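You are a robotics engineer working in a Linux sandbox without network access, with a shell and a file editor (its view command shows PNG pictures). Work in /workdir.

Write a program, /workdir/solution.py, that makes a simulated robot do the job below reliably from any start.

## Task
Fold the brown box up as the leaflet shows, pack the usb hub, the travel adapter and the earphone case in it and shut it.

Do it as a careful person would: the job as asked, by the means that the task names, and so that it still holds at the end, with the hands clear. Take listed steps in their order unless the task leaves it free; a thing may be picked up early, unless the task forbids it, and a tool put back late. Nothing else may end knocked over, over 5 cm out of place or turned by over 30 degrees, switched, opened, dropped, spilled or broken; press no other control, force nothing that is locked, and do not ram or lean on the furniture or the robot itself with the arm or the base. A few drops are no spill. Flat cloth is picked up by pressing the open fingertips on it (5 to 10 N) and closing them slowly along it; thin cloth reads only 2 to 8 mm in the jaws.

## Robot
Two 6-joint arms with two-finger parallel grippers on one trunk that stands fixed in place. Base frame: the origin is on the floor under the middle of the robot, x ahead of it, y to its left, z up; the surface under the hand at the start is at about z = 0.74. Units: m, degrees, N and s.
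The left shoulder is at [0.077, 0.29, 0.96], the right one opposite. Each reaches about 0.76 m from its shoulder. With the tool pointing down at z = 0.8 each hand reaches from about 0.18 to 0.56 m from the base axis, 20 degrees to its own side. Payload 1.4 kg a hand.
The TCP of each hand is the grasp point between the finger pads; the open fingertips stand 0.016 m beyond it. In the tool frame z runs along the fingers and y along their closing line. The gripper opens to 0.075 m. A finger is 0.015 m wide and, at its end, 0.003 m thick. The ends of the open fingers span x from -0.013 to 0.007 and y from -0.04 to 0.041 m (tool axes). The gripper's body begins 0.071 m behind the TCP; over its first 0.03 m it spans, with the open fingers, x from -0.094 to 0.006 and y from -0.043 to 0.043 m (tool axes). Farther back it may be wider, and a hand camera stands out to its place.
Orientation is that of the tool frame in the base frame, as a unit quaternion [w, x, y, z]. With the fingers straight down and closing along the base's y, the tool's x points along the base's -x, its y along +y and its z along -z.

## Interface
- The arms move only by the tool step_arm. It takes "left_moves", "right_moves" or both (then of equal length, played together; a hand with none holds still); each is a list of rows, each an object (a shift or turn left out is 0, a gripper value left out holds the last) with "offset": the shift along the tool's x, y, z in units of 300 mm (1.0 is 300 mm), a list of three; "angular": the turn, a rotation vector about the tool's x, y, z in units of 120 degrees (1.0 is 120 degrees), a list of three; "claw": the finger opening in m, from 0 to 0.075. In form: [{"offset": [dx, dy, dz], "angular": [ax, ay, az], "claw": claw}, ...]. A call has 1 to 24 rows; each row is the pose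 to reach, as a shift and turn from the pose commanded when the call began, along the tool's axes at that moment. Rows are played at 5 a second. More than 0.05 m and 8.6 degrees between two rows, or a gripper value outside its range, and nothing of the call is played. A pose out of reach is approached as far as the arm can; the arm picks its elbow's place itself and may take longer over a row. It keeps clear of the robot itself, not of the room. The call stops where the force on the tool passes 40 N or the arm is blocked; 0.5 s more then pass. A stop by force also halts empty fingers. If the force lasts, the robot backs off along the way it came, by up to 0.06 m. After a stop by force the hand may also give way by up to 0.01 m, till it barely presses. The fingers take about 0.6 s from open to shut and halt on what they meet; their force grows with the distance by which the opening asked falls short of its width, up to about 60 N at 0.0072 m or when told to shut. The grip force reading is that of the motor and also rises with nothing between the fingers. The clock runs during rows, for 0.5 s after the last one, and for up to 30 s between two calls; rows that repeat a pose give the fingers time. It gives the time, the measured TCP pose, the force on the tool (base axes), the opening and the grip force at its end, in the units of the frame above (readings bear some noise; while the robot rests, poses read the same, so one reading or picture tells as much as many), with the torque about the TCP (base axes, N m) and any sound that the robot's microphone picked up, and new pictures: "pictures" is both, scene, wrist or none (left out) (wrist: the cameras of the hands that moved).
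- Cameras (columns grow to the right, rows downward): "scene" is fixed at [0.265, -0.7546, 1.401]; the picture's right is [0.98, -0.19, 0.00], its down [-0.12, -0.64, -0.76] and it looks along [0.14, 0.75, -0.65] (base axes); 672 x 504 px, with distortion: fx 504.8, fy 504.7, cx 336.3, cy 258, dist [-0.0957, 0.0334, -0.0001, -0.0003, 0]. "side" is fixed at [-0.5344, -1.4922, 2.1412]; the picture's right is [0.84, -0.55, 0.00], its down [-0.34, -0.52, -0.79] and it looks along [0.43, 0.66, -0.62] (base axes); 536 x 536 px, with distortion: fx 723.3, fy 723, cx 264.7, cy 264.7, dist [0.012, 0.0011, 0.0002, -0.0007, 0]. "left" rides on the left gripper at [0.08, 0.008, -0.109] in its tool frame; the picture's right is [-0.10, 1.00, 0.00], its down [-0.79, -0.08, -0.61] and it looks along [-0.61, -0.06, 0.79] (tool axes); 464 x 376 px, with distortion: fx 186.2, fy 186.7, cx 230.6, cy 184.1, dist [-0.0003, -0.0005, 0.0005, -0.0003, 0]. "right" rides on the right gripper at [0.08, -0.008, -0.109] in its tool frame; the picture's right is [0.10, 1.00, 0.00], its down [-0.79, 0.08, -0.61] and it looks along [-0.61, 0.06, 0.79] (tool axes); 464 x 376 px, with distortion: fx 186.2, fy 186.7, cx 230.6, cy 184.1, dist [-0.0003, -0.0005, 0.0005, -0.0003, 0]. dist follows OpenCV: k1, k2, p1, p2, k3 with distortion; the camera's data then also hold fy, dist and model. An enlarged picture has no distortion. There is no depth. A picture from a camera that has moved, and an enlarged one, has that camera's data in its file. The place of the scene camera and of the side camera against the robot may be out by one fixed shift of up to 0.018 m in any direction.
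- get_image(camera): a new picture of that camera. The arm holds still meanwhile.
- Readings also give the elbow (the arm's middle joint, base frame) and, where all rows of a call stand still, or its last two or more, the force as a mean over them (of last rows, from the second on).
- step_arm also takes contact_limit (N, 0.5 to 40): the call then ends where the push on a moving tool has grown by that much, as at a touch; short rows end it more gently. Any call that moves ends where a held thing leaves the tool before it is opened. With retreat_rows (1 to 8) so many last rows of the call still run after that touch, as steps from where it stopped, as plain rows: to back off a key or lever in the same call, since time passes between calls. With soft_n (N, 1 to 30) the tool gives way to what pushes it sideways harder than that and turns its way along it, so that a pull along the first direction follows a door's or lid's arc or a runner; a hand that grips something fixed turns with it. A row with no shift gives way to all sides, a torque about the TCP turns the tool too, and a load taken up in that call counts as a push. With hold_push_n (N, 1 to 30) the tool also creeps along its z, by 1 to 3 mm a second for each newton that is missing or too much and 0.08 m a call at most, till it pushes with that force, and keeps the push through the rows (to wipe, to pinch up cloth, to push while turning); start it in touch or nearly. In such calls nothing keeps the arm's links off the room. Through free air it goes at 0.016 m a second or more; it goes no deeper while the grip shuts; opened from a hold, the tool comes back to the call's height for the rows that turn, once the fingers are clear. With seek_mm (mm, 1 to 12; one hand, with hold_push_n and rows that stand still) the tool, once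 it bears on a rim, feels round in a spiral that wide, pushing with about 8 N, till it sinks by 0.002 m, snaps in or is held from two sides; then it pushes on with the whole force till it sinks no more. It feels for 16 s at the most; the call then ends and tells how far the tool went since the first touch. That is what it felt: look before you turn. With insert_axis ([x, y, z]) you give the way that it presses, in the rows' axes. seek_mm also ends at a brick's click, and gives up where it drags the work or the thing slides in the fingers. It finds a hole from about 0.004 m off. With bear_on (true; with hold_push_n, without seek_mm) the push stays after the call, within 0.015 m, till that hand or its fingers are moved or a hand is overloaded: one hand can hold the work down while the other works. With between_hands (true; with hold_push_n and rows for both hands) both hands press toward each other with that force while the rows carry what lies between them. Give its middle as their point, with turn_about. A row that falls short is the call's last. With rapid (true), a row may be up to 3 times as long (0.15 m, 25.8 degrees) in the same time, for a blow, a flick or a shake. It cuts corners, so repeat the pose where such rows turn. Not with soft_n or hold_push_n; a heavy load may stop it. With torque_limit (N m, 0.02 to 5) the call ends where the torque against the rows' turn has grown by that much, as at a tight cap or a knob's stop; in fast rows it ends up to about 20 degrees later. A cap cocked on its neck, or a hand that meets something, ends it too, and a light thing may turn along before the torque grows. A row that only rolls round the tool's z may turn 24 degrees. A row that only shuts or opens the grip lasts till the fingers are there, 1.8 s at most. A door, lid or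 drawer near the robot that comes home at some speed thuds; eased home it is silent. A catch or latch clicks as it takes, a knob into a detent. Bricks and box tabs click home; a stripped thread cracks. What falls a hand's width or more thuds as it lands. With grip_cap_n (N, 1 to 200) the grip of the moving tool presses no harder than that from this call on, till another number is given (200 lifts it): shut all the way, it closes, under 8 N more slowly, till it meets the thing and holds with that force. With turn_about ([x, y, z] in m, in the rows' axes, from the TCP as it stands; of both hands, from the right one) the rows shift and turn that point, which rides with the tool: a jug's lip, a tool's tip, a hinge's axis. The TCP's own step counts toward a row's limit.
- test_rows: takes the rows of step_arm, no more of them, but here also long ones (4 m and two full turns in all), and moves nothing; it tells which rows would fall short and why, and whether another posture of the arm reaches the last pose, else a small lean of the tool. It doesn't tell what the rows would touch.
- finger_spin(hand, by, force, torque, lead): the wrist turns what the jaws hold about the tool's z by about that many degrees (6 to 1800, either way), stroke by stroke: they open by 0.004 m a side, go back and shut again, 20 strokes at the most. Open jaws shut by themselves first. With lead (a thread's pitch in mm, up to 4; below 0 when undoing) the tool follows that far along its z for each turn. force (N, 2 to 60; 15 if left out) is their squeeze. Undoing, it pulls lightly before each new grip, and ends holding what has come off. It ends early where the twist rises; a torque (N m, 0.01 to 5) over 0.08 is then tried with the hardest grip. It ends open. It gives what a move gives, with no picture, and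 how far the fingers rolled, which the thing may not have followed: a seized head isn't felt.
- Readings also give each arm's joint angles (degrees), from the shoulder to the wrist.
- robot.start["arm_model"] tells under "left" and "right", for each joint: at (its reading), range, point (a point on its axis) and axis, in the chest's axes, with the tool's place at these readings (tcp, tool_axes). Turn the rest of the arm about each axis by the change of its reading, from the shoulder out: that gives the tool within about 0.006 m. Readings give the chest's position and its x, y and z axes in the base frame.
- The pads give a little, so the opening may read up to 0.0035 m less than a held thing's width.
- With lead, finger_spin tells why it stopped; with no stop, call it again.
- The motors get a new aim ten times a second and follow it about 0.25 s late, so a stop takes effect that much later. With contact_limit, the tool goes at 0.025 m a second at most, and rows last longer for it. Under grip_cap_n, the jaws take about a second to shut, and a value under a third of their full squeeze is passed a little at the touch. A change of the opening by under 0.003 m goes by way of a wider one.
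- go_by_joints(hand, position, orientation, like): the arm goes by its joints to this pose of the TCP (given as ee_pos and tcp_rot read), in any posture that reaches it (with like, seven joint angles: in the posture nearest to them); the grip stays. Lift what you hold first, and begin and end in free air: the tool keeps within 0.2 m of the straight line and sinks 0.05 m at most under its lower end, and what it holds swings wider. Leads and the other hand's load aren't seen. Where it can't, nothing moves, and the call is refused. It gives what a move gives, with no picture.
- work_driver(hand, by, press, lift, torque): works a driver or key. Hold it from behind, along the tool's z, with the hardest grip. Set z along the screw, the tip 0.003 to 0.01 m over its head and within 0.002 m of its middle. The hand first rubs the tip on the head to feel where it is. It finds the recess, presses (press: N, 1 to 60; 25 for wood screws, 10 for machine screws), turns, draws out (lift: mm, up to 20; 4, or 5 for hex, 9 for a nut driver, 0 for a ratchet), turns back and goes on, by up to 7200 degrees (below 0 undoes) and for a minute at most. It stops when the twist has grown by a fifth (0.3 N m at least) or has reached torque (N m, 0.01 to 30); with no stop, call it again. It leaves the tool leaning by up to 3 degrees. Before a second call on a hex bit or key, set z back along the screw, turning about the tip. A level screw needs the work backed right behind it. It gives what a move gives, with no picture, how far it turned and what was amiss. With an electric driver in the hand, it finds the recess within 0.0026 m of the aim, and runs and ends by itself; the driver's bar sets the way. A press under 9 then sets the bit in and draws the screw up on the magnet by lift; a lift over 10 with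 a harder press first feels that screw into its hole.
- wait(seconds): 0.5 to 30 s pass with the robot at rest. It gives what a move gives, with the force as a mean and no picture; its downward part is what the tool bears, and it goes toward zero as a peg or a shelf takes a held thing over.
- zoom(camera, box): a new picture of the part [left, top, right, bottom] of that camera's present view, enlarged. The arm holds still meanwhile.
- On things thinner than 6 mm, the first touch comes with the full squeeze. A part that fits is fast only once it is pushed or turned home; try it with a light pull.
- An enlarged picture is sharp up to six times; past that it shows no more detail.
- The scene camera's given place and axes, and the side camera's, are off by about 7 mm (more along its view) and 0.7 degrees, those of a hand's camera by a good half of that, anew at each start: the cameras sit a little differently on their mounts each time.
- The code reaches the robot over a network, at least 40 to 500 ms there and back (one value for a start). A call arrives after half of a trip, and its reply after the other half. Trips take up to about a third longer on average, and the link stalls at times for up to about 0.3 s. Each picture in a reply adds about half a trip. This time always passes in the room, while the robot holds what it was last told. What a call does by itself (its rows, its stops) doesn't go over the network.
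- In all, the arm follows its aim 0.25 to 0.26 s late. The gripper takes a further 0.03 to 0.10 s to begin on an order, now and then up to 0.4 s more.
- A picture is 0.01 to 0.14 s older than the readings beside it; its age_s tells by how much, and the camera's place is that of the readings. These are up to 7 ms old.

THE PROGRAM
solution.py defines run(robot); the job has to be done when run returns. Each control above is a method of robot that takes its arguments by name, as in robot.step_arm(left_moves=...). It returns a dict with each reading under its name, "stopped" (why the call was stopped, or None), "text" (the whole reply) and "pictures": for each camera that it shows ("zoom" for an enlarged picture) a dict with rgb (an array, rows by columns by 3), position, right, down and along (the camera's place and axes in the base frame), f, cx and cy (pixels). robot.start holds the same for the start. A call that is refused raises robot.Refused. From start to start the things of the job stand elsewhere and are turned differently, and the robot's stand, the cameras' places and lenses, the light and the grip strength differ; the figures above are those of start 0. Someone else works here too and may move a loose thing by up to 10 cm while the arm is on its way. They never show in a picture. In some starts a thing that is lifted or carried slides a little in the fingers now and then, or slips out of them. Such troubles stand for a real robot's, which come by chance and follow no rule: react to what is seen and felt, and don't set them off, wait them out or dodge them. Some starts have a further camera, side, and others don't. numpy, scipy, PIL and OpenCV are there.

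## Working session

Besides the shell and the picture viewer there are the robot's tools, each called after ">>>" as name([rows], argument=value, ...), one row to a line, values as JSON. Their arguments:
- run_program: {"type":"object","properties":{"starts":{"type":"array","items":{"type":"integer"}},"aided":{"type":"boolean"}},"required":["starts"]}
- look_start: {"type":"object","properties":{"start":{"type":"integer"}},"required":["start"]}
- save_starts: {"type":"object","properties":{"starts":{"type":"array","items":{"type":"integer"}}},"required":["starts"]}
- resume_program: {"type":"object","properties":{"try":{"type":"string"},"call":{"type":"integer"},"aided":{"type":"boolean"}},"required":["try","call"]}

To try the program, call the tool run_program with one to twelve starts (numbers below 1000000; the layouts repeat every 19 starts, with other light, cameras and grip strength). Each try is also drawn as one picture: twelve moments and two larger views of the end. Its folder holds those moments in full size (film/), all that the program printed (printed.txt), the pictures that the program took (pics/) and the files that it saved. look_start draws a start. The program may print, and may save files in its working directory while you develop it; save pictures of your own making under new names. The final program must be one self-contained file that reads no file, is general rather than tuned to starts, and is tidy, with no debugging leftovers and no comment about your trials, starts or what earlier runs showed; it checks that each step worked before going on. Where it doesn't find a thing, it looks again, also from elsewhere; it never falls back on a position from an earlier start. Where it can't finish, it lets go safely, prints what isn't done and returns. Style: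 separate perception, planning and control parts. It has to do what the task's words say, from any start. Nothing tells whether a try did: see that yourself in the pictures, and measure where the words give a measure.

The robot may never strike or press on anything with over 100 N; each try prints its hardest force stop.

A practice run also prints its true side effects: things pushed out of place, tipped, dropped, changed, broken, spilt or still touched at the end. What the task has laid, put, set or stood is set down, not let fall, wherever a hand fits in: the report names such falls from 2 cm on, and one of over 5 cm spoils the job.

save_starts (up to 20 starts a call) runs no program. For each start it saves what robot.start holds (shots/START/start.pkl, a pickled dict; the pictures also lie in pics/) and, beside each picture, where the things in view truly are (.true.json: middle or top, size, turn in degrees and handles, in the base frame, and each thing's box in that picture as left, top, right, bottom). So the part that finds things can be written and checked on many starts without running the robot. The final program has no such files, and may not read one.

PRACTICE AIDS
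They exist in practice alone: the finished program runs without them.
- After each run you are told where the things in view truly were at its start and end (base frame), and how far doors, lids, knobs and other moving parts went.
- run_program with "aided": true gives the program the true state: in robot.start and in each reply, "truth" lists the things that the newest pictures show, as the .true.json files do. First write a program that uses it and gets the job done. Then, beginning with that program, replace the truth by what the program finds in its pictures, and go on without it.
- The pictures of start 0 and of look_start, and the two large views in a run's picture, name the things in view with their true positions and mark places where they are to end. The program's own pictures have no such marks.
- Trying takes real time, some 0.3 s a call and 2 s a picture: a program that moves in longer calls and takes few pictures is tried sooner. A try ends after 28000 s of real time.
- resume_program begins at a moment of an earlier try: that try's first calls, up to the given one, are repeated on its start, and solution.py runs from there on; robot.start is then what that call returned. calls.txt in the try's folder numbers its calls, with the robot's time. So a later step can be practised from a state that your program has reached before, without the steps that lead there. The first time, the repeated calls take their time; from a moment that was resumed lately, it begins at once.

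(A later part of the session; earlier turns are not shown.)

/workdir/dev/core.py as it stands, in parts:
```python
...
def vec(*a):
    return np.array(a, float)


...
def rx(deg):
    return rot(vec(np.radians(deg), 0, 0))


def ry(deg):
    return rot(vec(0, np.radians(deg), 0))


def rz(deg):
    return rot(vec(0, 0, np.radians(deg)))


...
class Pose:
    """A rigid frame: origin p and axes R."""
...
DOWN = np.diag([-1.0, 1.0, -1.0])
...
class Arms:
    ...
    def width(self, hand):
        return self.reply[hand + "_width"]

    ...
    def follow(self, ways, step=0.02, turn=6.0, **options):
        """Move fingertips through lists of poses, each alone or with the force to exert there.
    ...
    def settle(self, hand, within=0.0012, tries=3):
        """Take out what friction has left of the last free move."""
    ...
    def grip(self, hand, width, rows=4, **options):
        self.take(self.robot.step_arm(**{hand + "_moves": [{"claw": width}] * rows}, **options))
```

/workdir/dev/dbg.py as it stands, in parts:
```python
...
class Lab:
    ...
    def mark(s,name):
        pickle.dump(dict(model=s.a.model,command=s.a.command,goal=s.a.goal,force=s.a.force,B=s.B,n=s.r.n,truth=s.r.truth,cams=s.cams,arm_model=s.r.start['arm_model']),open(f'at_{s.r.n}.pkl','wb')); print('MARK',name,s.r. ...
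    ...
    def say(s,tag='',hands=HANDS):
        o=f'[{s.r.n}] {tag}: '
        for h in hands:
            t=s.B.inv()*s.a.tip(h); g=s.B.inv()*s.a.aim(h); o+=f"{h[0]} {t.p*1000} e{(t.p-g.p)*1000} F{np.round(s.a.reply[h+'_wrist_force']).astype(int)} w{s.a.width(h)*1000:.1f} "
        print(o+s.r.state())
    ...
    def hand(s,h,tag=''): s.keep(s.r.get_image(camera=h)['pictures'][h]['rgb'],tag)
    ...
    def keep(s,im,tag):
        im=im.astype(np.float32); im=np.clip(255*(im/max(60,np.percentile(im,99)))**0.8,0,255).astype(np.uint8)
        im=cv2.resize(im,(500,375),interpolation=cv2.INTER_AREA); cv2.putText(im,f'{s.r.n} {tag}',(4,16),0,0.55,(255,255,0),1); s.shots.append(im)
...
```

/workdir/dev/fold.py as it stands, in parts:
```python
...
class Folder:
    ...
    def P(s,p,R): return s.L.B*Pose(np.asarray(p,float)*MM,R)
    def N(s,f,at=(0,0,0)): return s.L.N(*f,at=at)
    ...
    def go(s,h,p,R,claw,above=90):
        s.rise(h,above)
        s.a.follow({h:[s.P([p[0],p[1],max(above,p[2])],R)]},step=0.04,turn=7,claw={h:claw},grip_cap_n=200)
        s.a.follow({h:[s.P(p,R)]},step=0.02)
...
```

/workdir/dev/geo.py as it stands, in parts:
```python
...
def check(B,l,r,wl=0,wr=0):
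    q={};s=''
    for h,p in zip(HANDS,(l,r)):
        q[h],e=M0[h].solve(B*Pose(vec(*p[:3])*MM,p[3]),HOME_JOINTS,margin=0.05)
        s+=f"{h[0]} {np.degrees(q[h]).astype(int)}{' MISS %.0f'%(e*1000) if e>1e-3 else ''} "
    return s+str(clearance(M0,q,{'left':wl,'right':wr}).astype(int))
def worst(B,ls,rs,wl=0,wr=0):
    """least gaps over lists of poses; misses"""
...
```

>>> resume_program(try="056_start0", call=263, aided=true)

```text
start 0: the program ran to its end; ended at 662 s after 29 calls; force stops 0; side effects: kit box is still touched; kit box inner is still touched; picture: runs/059_start0/film.png
truly, at the start (base frame, m): brown box middle [0.357, -0.037, 0.741], turned 174.0 degrees; usb hub middle [0.577, 0.141, 0.749], turned -31.0 degrees; brown box inside top [0.357, -0.039, 0.743], turned 174.0 degrees; travel adapter middle [0.551, -0.027, 0.754], turned 99.0 degrees; earphone case middle [0.551, -0.166, 0.752], turned 84.0 degrees; brown box right front ear middle [0.262, 0.085, 0.741], turned to -0.0 degrees (shut 90.0, open 0.0); brown box back wall middle [0.346, -0.149, 0.741], turned to -0.0 degrees (shut 90.0, open 0.0); brown box inner wall middle [0.374, 0.131, 0.741], turned to -0.0 degrees (shut 90.0, open 0.0); brown box wall top middle [0.371, 0.103, 0.741], turned to -0.0 degrees (shut 90.0, open 0.0); brown box right back ear middle [0.239, -0.138, 0.741], turned to 0.0 degrees (shut 90.0, open 0.0); brown box front wall middle [0.368, 0.074, 0.741], turned to -0.0 degrees (shut 90.0, open 0.0); brown box lid middle [0.335, -0.256, 0.741], turned to 0.0 degrees (shut 90.0, open 0.0); brown box right lid wing middle [0.238, -0.249, 0.741], turned to 0.0 degrees (shut 90.0, open 0.0); brown box right side middle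 [0.25, -0.027, 0.741], turned to -0.0 degrees (shut 90.0, open 0.0); brown box left back ear middle [0.452, -0.159, 0.741], turned to 0.0 degrees (shut 90.0, open 0.0); brown box left lid wing middle [0.431, -0.269, 0.741], turned to 0.0 degrees (shut 90.0, open 0.0)
truly, at the end (base frame, m): brown box middle [0.391, 0.058, 0.741], turned 178.0 degrees; usb hub middle [0.577, 0.141, 0.749], turned -31.0 degrees; brown box inside top [0.391, 0.056, 0.743], turned 178.0 degrees; travel adapter middle [0.551, -0.027, 0.754], turned 99.0 degrees; earphone case middle [0.551, -0.166, 0.752], turned 84.0 degrees; brown box inner wall middle [0.394, 0.134, 0.772], turned to 117.3 degrees (shut 90.0, open 0.0); brown box front wall middle [0.395, 0.144, 0.767], turned to 89.9 degrees (shut 90.0, open 0.0); brown box wall top middle [0.395, 0.141, 0.795], turned to 52.4 degrees (shut 90.0, open 0.0); brown box back wall middle [0.387, -0.055, 0.741], turned to 0.2 degrees (shut 90.0, open 0.0); brown box right front ear middle [0.342, 0.143, 0.768], turned to 89.6 degrees (shut 90.0, open 0.0); brown box right back ear middle [0.335, -0.027, 0.767], turned to 82.1 degrees (shut 90.0, open 0.0); brown box left front ear middle [0.447, 0.139, 0.768], turned to 89.6 degrees (shut 90.0, open 0.0); brown box left back ear middle [0.442, -0.031, 0.767], turned to 83.2 degrees (shut 90.0, open 0.0); brown box right side middle [0.309, 0.061, 0.767], turned to 88.8 degrees (shut 90.0, open 0.0); brown box left side middle [0.473, 0.055, 0.767], turned to 88.8 degrees (shut 90.0, open 0.0); brown box lid middle [0.383, -0.161, 0.742], turned to -0.2 degrees (shut 90.0, open 0.0)
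truly, parts that move: brown box right front ear turns from 90 (shut) to 0 (open) degrees: -0 at the start, -0 to 90 on the way, 89.6 at the end; brown box back wall turns from 90 (shut) to 0 (open) degrees: -0 at the start, -0 to 0.2 on the way, 0.2 at the end; brown box inner wall turns from 90 (shut) to 0 (open) degrees: -0 at the start, -0 to 132.1 on the way, 117.3 at the end; brown box wall top turns from 90 (shut) to 0 (open) degrees: -0 at the start, -0 to 59.6 on the way, 52.4 at the end; brown box right back ear turns from 90 (shut) to 0 (open) degrees: 0 at the start, 0 to 82.2 on the way, 82.1 at the end; brown box front wall turns from 90 (shut) to 0 (open) degrees: -0 at the start, -0 to 90.6 on the way, 89.9 at the end; brown box lid turns from 90 (shut) to 0 (open) degrees: 0 at the start, -0.2 to 0 on the way, -0.2 at the end; brown box right lid wing turns from 90 (shut) to 0 (open) degrees: 0 at the start, 0 to 0 on the way, 0 at the end
  MSG 272 2.32 times; it has an f, cx and cy of its own
[272] deep: l [-2.8 77.5 25.6] e[-2.8 -5.5  5.6] F[-2  0  5] w21.0 box [0.391, 0.057, 0.741] -2 tilt 0 Rs=88 Ls=88 Rfe=90 Lfe=90 Rbe=82 Lbe=83 fw=90 top=20 in=132
[274] shut20: l [-1.3 80.2 22.2] e[-1.3 -2.8  5.2] F[ 1  0 12] w13.0 box [0.391, 0.057, 0.741] -2 tilt 0 Rs=89 Ls=89 Rfe=90 Lfe=90 Rbe=82 Lbe=83 fw=90 top=45 in=126
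[276] shut40: l [-1.1 82.8 20.2] e[-1.1 -0.2  3.2] F[ 1 -1 11] w8.2 box [0.391, 0.057, 0.741] -2 tilt 0 Rs=89 Ls=89 Rfe=90 Lfe=90 Rbe=82 Lbe=83 fw=91 top=58 in=122
[278] shut60: l [-1.1 82.8 20.2] e[-1.1 -0.2  3.2] F[ 1 -1 13] w8.4 box [0.391, 0.057, 0.741] -2 tilt 0 Rs=89 Ls=89 Rfe=90 Lfe=90 Rbe=82 Lbe=83 fw=90 top=58 in=121
[280] wait: l [-1.2 82.7 20.2] e[-1.2 -0.3  3.2] F[ 2  0 12] w8.4 box [0.391, 0.058, 0.741] -2 tilt 0 Rs=89 Ls=89 Rfe=90 Lfe=90 Rbe=82 Lbe=83 fw=90 top=58 in=121
[282] pressed: l [-3.3 83.3 17.3] e[-3.3  0.3  0.3] F[ 0  0 29] w8.4 box [0.391, 0.058, 0.741] -2 tilt 0 Rs=89 Ls=89 Rfe=90 Lfe=90 Rbe=82 Lbe=83 fw=90 top=59 in=120
[284] 25: l [-3.3 83.3 17.3] e[-3.3  0.3  0.3] F[ 0  1 29] w8.4 box [0.391, 0.058, 0.741] -2 tilt 0 Rs=89 Ls=89 Rfe=90 Lfe=90 Rbe=82 Lbe=83 fw=90 top=59 in=120
[286] 15: l [-3.3 83.3 17.2] e[-3.3  0.3  0.2] F[ 0  0 29] w8.4 box [0.391, 0.058, 0.741] -2 tilt 0 Rs=89 Ls=89 Rfe=90 Lfe=90 Rbe=82 Lbe=83 fw=90 top=59 in=120
[288] 60: l [-3.4 83.2 17.2] e[-3.4  0.2  0.2] F[ 0  0 30] w8.4 box [0.391, 0.058, 0.741] -2 tilt 0 Rs=89 Ls=89 Rfe=90 Lfe=90 Rbe=82 Lbe=83 fw=90 top=60 in=120
[290] rest: l [-1.2 82.2 20.6] e[-1.2 -0.8  3.6] F[-1  0 10] w8.4 box [0.391, 0.058, 0.741] -2 tilt 0 Rs=89 Ls=89 Rfe=90 Lfe=90 Rbe=82 Lbe=83 fw=90 top=60 in=120
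[292] 16: l [-1.2 81.4 21.5] e[-1.2 -1.6  4.5] F[0 0 2] w16.4 box [0.391, 0.058, 0.741] -2 tilt 0 Rs=89 Ls=89 Rfe=90 Lfe=90 Rbe=82 Lbe=83 fw=90 top=52 in=117
```

View /workdir/pics/last.png

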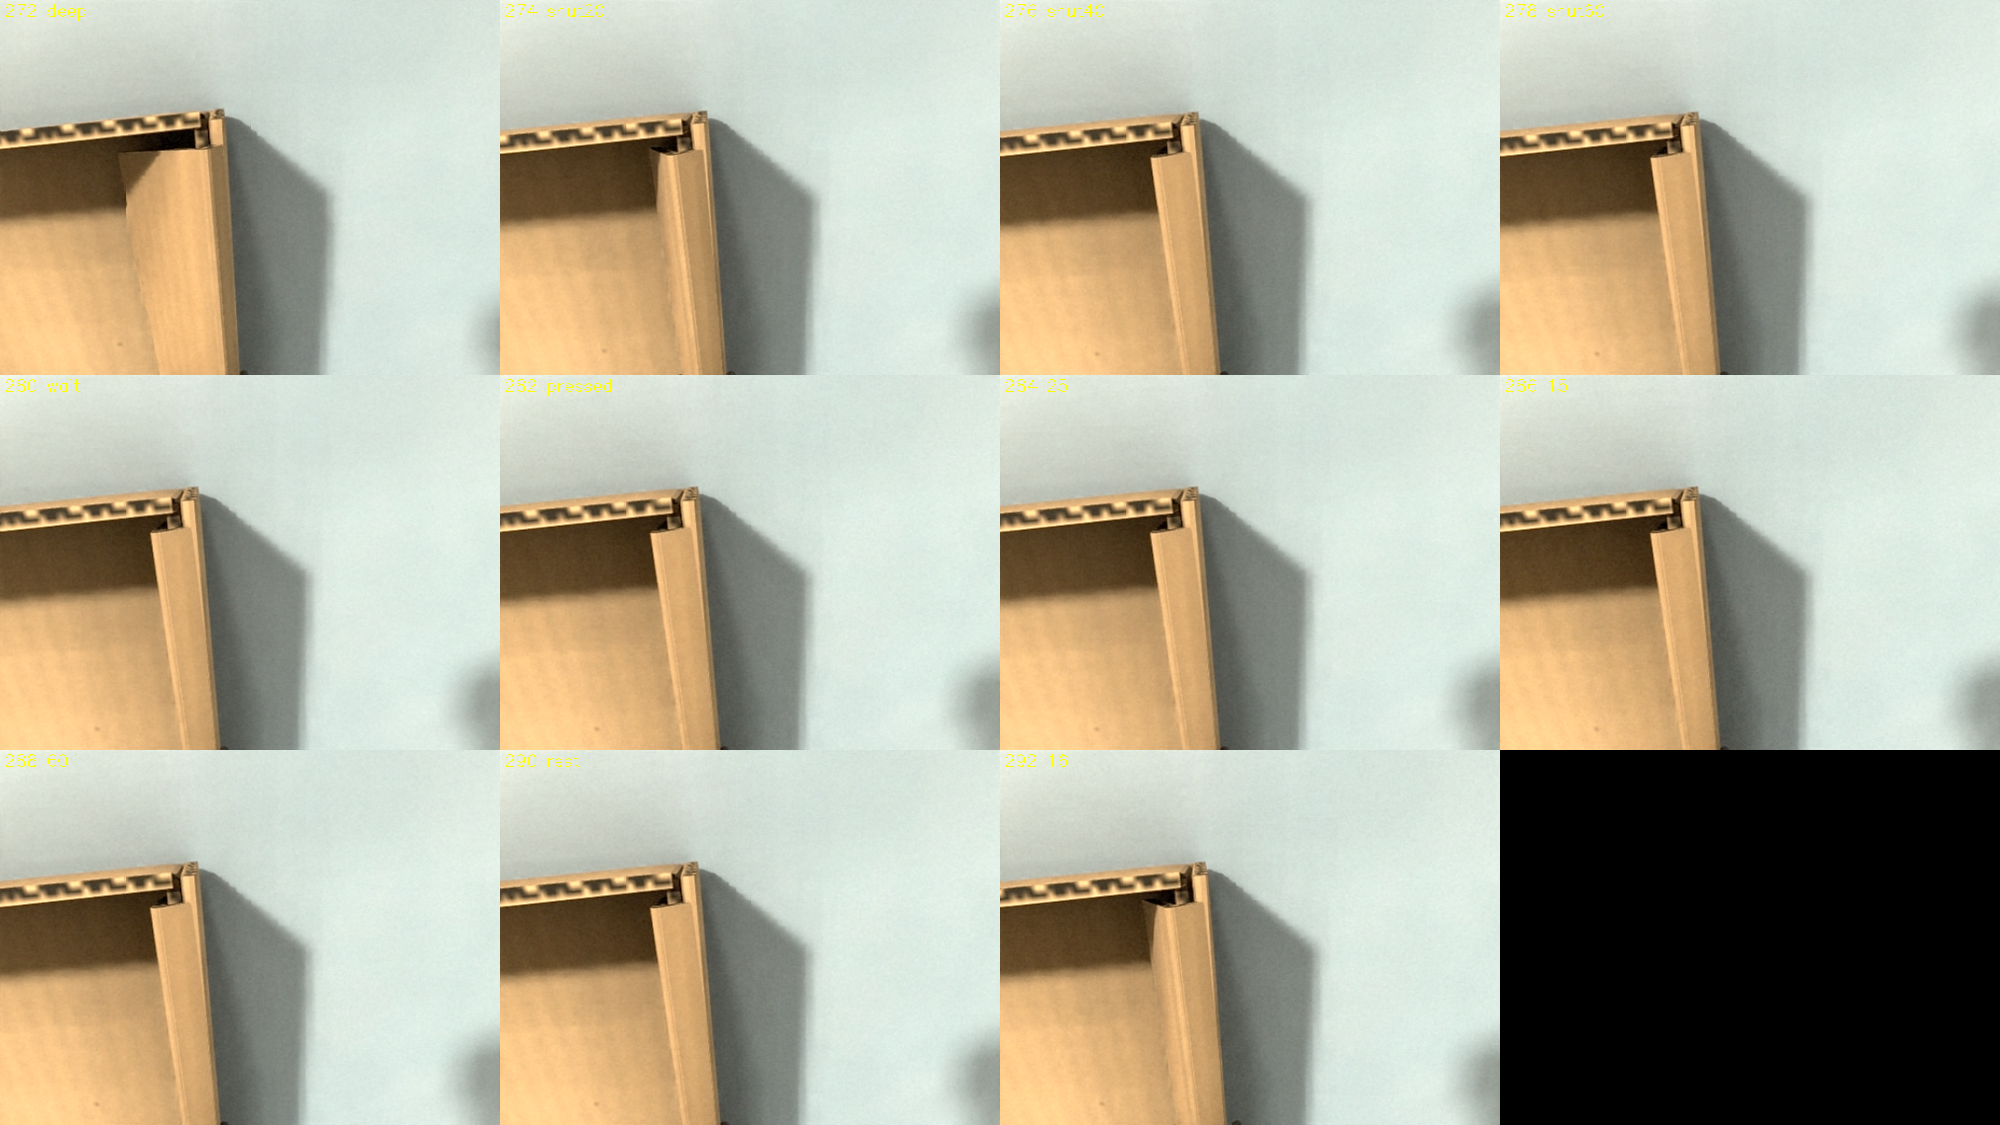

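```bash
cd /workdir; cat > dev/t.py <<'E'
from geo import *
import itertools
B=Pose(vec(.391,.057,.74),rz(-2))
out=[]
for xl,ll,xr,yaw,lx,ly in itertools.product((0,30),(0,20,35),(-62,62),(0,45,90,135,-45),(25,35,45),(-20,0,20)):
    l=(xl,83,22,ry(ll*-np.sign(xr))@DOWN); r=(xr,82,56,ry(ly)@rx(lx)@rz(yaw)@DOWN)
    s=worst(B,[l],[r],0.01,0)
    if 'MISS' in s: continue
    c=[int(v) for v in s.strip('[]').split()]
    out.append((min(c),xl,ll,xr,yaw,lx,ly,c))
out.sort(reverse=True)
for key in ((0,0),(0,20),(0,35),(30,0),(30,20)):
    print(*[o for o in out if o[1:3]==key][:4],sep='\n')
E
cd dev; time python3 t.py
```

```text
(23, 0, 0, -62, -45, 45, -20, [23, 37, 103, 54])
(12, 0, 0, -62, -45, 45, 0, [12, 38, 103, 107])
(12, 0, 0, -62, -45, 35, -20, [12, 31, 103, 57])
(10, 0, 0, -62, 135, 45, -20, [10, 31, 103, 22])
(34, 0, 20, -62, -45, 45, 0, [34, 40, 161, 107])
(33, 0, 20, -62, -45, 45, -20, [33, 42, 161, 54])
(26, 0, 20, -62, 90, 45, -20, [26, 41, 161, 64])
(22, 0, 20, -62, 135, 45, -20, [30, 40, 161, 22])
(18, 0, 35, 62, -45, 45, 20, [18, 36, 58, 186])
(14, 0, 35, 62, 0, 45, 0, [14, 26, 58, 160])
(7, 0, 35, 62, 0, 35, 0, [7, 16, 58, 163])
(3, 0, 35, 62, 45, 45, 0, [3, 18, 58, 191])
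(26, 30, 0, -62, -45, 45, 0, [26, 41, 132, 107])
(19, 30, 0, -62, -45, 45, -20, [19, 36, 132, 54])
(15, 30, 0, -62, -45, 45, 20, [15, 33, 132, 105])
(13, 30, 0, -62, -45, 35, 0, [13, 34, 132, 107])
(46, 30, 20, -62, -45, 45, -20, [46, 59, 189, 54])
(41, 30, 20, -62, -45, 45, 20, [43, 41, 189, 105])
(37, 30, 20, -62, -45, 45, 0, [37, 45, 189, 107])
(37, 30, 20, -62, -45, 35, -20, [37, 42, 189, 57])
real	0m5.356s
user	0m5.273s
sys	0m0.052s
```

```bash
cd /workdir; cat > dev/exp.py <<'E'
from fold import *
def front2(s):
    a=s.a; h='left'; bias=np.zeros(2)
    def A(y,z,lean,w=0,f=(0,0),side=0):
        R=ry(side)@rx(-lean)@DOWN; y_=R[:,1]*w/2
        return (s.P(vec(0,y,z)+y_,R),s.N((0,f[0]+bias[0],f[1]+bias[1]),-y_))
    def finger():
        t=s.L.B.inv()*a.tip(h); return (t.p/MM-t.R[:,1]*a.width(h)*500)[1:]
    def zoom(tag,hs=HANDS): s.L.hand(h,tag); s.L.say(tag,hs)
    for y,z,lean,w,f in [(76,69,30,48,(-1.5,-.5)),(65,64,27,48,(-1.5,-1)),(58,57,22,48,(-1.5,-1.5)),(56,51,18,47,(-1,-2)),(56,45,14,45,(-1,-2.5)),(60,36,9,40,(-1,-3)),(67,28,3,30,(-1,-3))]:
        a.follow({h:[A(y,z,lean,w,f)]},step=0.004,turn=3,claw={h:w*MM})
        e=finger()-vec(y,z); bias[0]-=0.15*e[0]; bias[1]=np.clip(bias[1]-0.3*e[1],-4,2)
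    bias[:]=0
    a.follow({h:[A(72,23,0,22,(0,-3))]},step=0.006,claw={h:0.020},rest=2)
    a.follow({h:[A(78,21,0,10,(0,-4))]},step=0.006,claw={h:0},grip_cap_n=200,rest=10); zoom('shut')
    a.grip(h,0.013); a.follow({h:[A(76,26,0,13,(0,0),20)]},turn=3); zoom('leant')
    a.follow({h:[A(78,26,0,10,(0,0),20)]},claw={h:0.0095},rest=4); zoom('light')
    R=rx(45)@rz(-45)@DOWN
    s.go('right',(-62,0,80),R,0,above=80)
    a.follow({'right':[s.P((-62,86,68),R)]}); a.settle('right'); zoom('over'); s.L.mark('over')
    for f in (5,10,15,20,25,30):
        a.follow({'right':[(s.P((-62,86,54),R),s.N((0,0,-f)))]},step=0.004,rest=5); zoom('%d'%f,['right'])
    a.grip(h,0.016); zoom('16')
    a.follow({'right':[s.P((-62,86,54),R),s.P((-62,86,70),R)]},step=0.004); zoom('off')
@guarded
def run(robot,keep):
    L=Lab(robot,resume='/workdir/runs/056_start0/at_263.pkl'); keep.append(L); a=L.a; F=Folder(L)
    front2(F)
E
```

```text
(no output)
```

>>> resume_program(try="056_start0", call=263, aided=true)

```text
start 0: the program ran to its end; ended at 671 s after 33 calls; force stops 0; side effects: kit box front is still touched; kit box roll is still touched; kit box inner is still touched; picture: runs/060_start0/film.png
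truly, at the start (base frame, m): brown box middle [0.357, -0.037, 0.741], turned 174.0 degrees; usb hub middle [0.577, 0.141, 0.749], turned -31.0 degrees; brown box inside top [0.357, -0.039, 0.743], turned 174.0 degrees; travel adapter middle [0.551, -0.027, 0.754], turned 99.0 degrees; earphone case middle [0.551, -0.166, 0.752], turned 84.0 degrees; brown box right front ear middle [0.262, 0.085, 0.741], turned to -0.0 degrees (shut 90.0, open 0.0); brown box back wall middle [0.346, -0.149, 0.741], turned to -0.0 degrees (shut 90.0, open 0.0); brown box inner wall middle [0.374, 0.131, 0.741], turned to -0.0 degrees (shut 90.0, open 0.0); brown box wall top middle [0.371, 0.103, 0.741], turned to -0.0 degrees (shut 90.0, open 0.0); brown box right back ear middle [0.239, -0.138, 0.741], turned to 0.0 degrees (shut 90.0, open 0.0); brown box front wall middle [0.368, 0.074, 0.741], turned to -0.0 degrees (shut 90.0, open 0.0); brown box lid middle [0.335, -0.256, 0.741], turned to 0.0 degrees (shut 90.0, open 0.0); brown box right lid wing middle [0.238, -0.249, 0.741], turned to 0.0 degrees (shut 90.0, open 0.0); brown box right side middle [0.25, -0.027, 0.741], turned to -0.0 degrees (shut 90.0, open 0.0); brown box left back ear middle [0.452, -0.159, 0.741], turned to 0.0 degrees (shut 90.0, open 0.0); brown box left lid wing middle [0.431, -0.269, 0.741], turned to 0.0 degrees (shut 90.0, open 0.0)
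truly, at the end (base frame, m): brown box middle [0.393, 0.061, 0.742], turned 177.0 degrees; usb hub middle [0.577, 0.141, 0.749], turned -31.0 degrees; brown box inside top [0.393, 0.059, 0.743], turned 177.0 degrees; travel adapter middle [0.551, -0.027, 0.754], turned 99.0 degrees; earphone case middle [0.551, -0.166, 0.752], turned 84.0 degrees; brown box wall top middle [0.397, 0.144, 0.793], turned to 80.5 degrees (shut 90.0, open 0.0); brown box inner wall middle [0.397, 0.141, 0.768], turned to 99.9 degrees (shut 90.0, open 0.0); brown box front wall middle [0.397, 0.147, 0.767], turned to 89.6 degrees (shut 90.0, open 0.0); brown box left front ear middle [0.45, 0.141, 0.768], turned to 89.6 degrees (shut 90.0, open 0.0); brown box right side middle [0.311, 0.065, 0.767], turned to 88.8 degrees (shut 90.0, open 0.0); brown box left side middle [0.475, 0.056, 0.767], turned to 88.8 degrees (shut 90.0, open 0.0); brown box right back ear middle [0.335, -0.024, 0.768], turned to 82.1 degrees (shut 90.0, open 0.0); brown box left back ear middle [0.442, -0.029, 0.768], turned to 83.2 degrees (shut 90.0, open 0.0); brown box back wall middle [0.387, -0.052, 0.742], turned to -0.4 degrees (shut 90.0, open 0.0); brown box right lid wing middle [0.285, -0.157, 0.742], turned to 0.2 degrees (shut 90.0, open 0.0); brown box lid middle [0.382, -0.158, 0.742], turned to 0.1 degrees (shut 90.0, open 0.0)
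truly, parts that move: brown box right front ear turns from 90 (shut) to 0 (open) degrees: -0 at the start, -0 to 90 on the way, 89.6 at the end; brown box back wall turns from 90 (shut) to 0 (open) degrees: -0 at the start, -0.6 to 0.3 on the way, -0.4 at the end; brown box inner wall turns from 90 (shut) to 0 (open) degrees: -0 at the start, -0 to 130.7 on the way, 99.9 at the end; brown box wall top turns from 90 (shut) to 0 (open) degrees: -0 at the start, -0 to 80.5 on the way, 80.5 at the end; brown box right back ear turns from 90 (shut) to 0 (open) degrees: 0 at the start, 0 to 82.2 on the way, 82.1 at the end; brown box front wall turns from 90 (shut) to 0 (open) degrees: -0 at the start, -0 to 90.6 on the way, 89.6 at the end; brown box lid turns from 90 (shut) to 0 (open) degrees: 0 at the start, -0.3 to 0.1 on the way, 0.1 at the end; brown box right lid wing turns from 90 (shut) to 0 (open) degrees: 0 at the start, 0 to 0.2 on the way, 0.2 at the end
.5 24.7] e[-1.6 -0.5  3.7] F[-3  1  6] w8.0 r [ -5.1 -57.5   0.1] e[-5.1 -1.5 -1.9] F[ 0 -1 24] w0.0 box [0.391, 0.057, 0.741] -2 tilt 0 Rs=88 Ls=88 Rfe=90 Lfe=90 Rbe=82 Lbe=83 fw=91 top=57 in=123
[276] leant: l [-1.4 81.1 26. ] e[-1.4 -1.4 -0. ] F[-4  2  0] w13.4 r [ -5.1 -57.4   0.1] e[-5.1 -1.4 -1.9] F[ 0 -2 26] w0.0 box [0.391, 0.057, 0.741] -2 tilt 0 Rs=88 Ls=88 Rfe=90 Lfe=90 Rbe=82 Lbe=83 fw=90 top=47 in=122
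[278] light: l [-1.2 82.4 26. ] e[-1.2 -0.6  0. ] F[-4  2  1] w10.5 r [ -5.1 -57.4   0.2] e[-5.1 -1.4 -1.8] F[ 0 -2 25] w0.0 box [0.392, 0.057, 0.741] -2 tilt 0 Rs=88 Ls=88 Rfe=90 Lfe=90 Rbe=82 Lbe=83 fw=90 top=52 in=122
[284] over: l [ 0.4 83.8 26.4] e[0.4 0.8 0.4] F[-3  0  0] w10.1 r [-62.9  85.7  67.7] e[-0.9 -0.4 -0.3] F[-2 -2  2] w0.0 box [0.393, 0.059, 0.742] -3 tilt 0 Rs=88 Ls=88 Rfe=90 Lfe=90 Rbe=82 Lbe=83 fw=90 top=55 in=121
MARK over 284
[286] 5: r [-61.8  85.1  55.7] e[ 0.2 -0.8  1.7] F[-2 -2  6] w0.0 box [0.393, 0.06, 0.742] -3 tilt 0 Rs=88 Ls=88 Rfe=90 Lfe=90 Rbe=82 Lbe=83 fw=90 top=56 in=120
[288] 10: r [-61.9  85.3  54.4] e[ 0.1 -0.7  0.4] F[-2 -4 12] w0.0 box [0.393, 0.06, 0.742] -3 tilt 0 Rs=88 Ls=88 Rfe=90 Lfe=90 Rbe=82 Lbe=83 fw=90 top=58 in=120 bw=-1
  MSG 289 stopped in row 1 (left hand): the held thing left the tool; the commanded pose is now the measured one
[292] 15: r [-63.   83.7  51.1] e[-1.  -2.3 -2.9] F[-2 -3 16] w0.0 box [0.393, 0.06, 0.742] -3 tilt 0 Rs=88 Ls=88 Rfe=90 Lfe=90 Rbe=82 Lbe=83 fw=90 top=69 in=111
  MSG 293 heard: click, click
[294] 20: r [-64.6  83.1  48.2] e[-2.6 -2.9 -5.8] F[-2 -1 21] w0.0 box [0.393, 0.06, 0.742] -3 tilt 0 Rs=89 Ls=89 Rfe=90 Lfe=90 Rbe=82 Lbe=83 fw=90 top=80 in=100
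  MSG 295 stopped in row 8 (right hand): the arm was blocked (hand on something outside); the commanded pose is now the measured one
  front2(F)
    ~~~~~~^^^
  File "/workdir/dev/exp.py", line 22, in front2
    a.follow({'right':[(s.P((-62,86,54),R),s.N((0,0,-f)))]},step=0.004,rest=5); zoom('%d'%f,['right'])
    ~~~~~~~~^^^^^^^^^^^^^^^^^^^^^^^^^^^^^^^^^^^^^^^^^^^^^^^^^^^^^^^^^^^^^^^^^^
  File "/workdir/dev/core.py", line 318, in follow
    self.play({h: p[1:] for h, p in paths.items()}, forces, **options)
    ~~~~~~~~~^^^^^^^^^^^^^^^^^^^^^^^^^^^^^^^^^^^^^^^^^^^^^^^^^^^^^^^^^
  File "/workdir/dev/core.py", line 292, in play
    raise Trouble(reply["stopped"] or "a pose is out of reach")
core.Trouble: stopped in row 8 (right hand): the arm was blocked (hand on something outside); the commanded pose is now the measured one
```

View /workdir/pics/last.png

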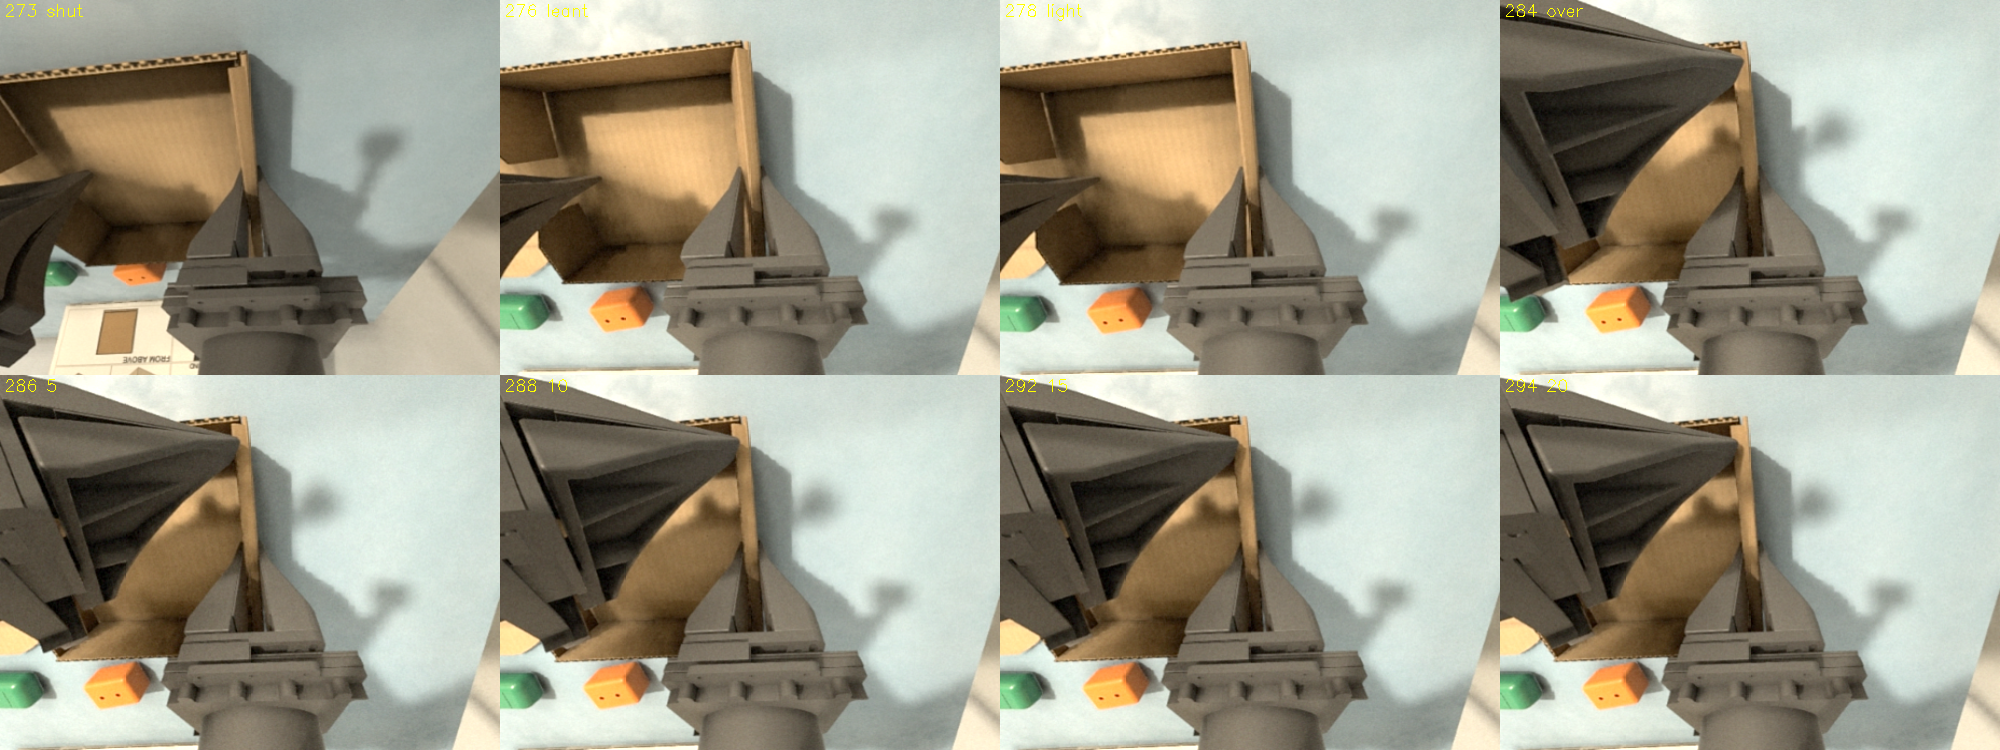

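```bash
cd /workdir; cat > dev/t.py <<'E'
from geo import *
B=Pose(vec(.393,.06,.74),rz(-2))
def ts(k,y,L=41.6,H=77.2):
    bite=[(k*(H-12+27*np.cos(np.radians(t))),y,2+27*np.sin(np.radians(t)),ry(-k*t)@rz(90)@DOWN) for t in (0,32)]
    lift=[(k*(H+35*np.cos(np.radians(t))-22),y,max(2,35*np.sin(np.radians(t))),ry(k*8)@rx(12)@rz(90)@DOWN) for t in (0,90,158)]
    return bite,lift
for hold in [(0,-160,2,rx(-35)@rz(-90)@DOWN),(0,-150,2,rx(-40)@rz(-90)@DOWN),(0,-150,2,rx(-40)@DOWN),(0,-150,2,rx(-40)@rz(-45)@DOWN)]:
    print(check(B,hold,(0,-300,20,DOWN)))
    for k in (1,-1):
        b,l=ts(k,-255); print(k,worst(B,[hold],b,0,.06),worst(B,[hold],l,0,.045))
    b=[(0,-300.7+12-27*np.cos(np.radians(t)),2+27*np.sin(np.radians(t)),rx(-t)@DOWN) for t in (0,30)]
    l=[(0,-300.7-35*np.cos(np.radians(t))+22,max(2,35*np.sin(np.radians(t))),rx(15)@DOWN) for t in (0,107)]
    print('flap',worst(B,[hold],b,0,.06),worst(B,[hold],l,0,.045))
print('closing')
hold=(0,83,25,rx(-0)@DOWN)
for r in [(0,-335,10,rx(45)@DOWN),(0,-285,25,rx(55)@DOWN),(0,-215,135,rx(55)@DOWN),(0,-130,135,rx(50)@DOWN),(0,-95,100,rx(50)@DOWN),(0,-64,48,rx(45)@DOWN),(0,-60,40,rx(25)@DOWN)]:
    print(check(B,(0,92,25,rx(-35)@DOWN),r,0,.06))
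for l in [(0,100,95,rx(-50)@DOWN),(0,75,84,rx(-50)@DOWN),(0,76,57,rx(-50)@DOWN),(0,60,56,rx(-20)@DOWN)]:
    print(check(B,l,(0,-64,48,rx(40)@DOWN),0,.06))
E
cd dev; python3 t.py
```

```text
l [ 45  51  86  16  65 -41] r [  9  35 106  37  89  11] [ 40  73 144  92]
1 [-18 -14 144 130] [-12   8 144 168]
-1 [-18 -13 144  48] [-12  11 144  37]
flap [  6  10 144  88] [ 27  43 144  87]
l [ 42  48  93   8  60 -41] r [  9  35 106  37  89  11] [ 60  83 145  92]
1 [ -5  11 145 130] [ -7  22 145 168]
-1 [ -5  -5 145  48] [ -7  25 145  37]
flap [ 27  11 145  88] [ 46  52 145  87]
l [36 55 87 11 57 41] r [  9  35 106  37  89  11] [114 104  96  92]
1 [ 18  31  96 130] [ 32  42  96 168]
-1 [26 27 96 48] [33 49 96 37]
flap [57 59 96 88] [94 85 96 87]
l [39 53 86 12 59  0] r [  9  35 106  37  89  11] [ 87  76 139  92]
1 [ -1  11 139 130] [ -3  17 139 168]
-1 [ 12 -11 139  48] [ 32  44 139  37]
flap [ 28  15 139  88] [ 69  51 139  87]
closing
l [  6  41 104  30  55   5] r [-16  49 101  43  46 -19] [398 406 105  84]
l [  6  41 104  30  55   5] r [-11  49 102  41  36 -16] [353 354 105  85]
l [  6  41 104  30  55   5] r [  0  29 106  41  35   1] [296 301 105 124]
l [  6  41 104  30  55   5] r [ 13  27 108  26  42  23] [210 223 105 132]
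l [  6  41 104  30  55   5] r [ 18  32 109  15  44  30] [171 177 105 110]
l [  6  41 104  30  55   5] r [ 24  41 106   8  50  34] [133 134 105  95]
l [  6  41 104  30  55   5] r [30 43 92 29 69 35] [118 115 105 100]
l [  0  37 100  43  40  -2] r [ 25  40 103  14  55  34] [136 156 119  96]
l [  4  37 103  36  40   3] r [ 25  40 103  14  55  34] [110 132 114  96]
l [  3  41 104  31  40   2] r [ 25  40 103  14  55  34] [110 128 106  96]
l [17 36 98 39 70 16] r [ 25  40 103  14  55  34] [ 92  91 116  96]
```

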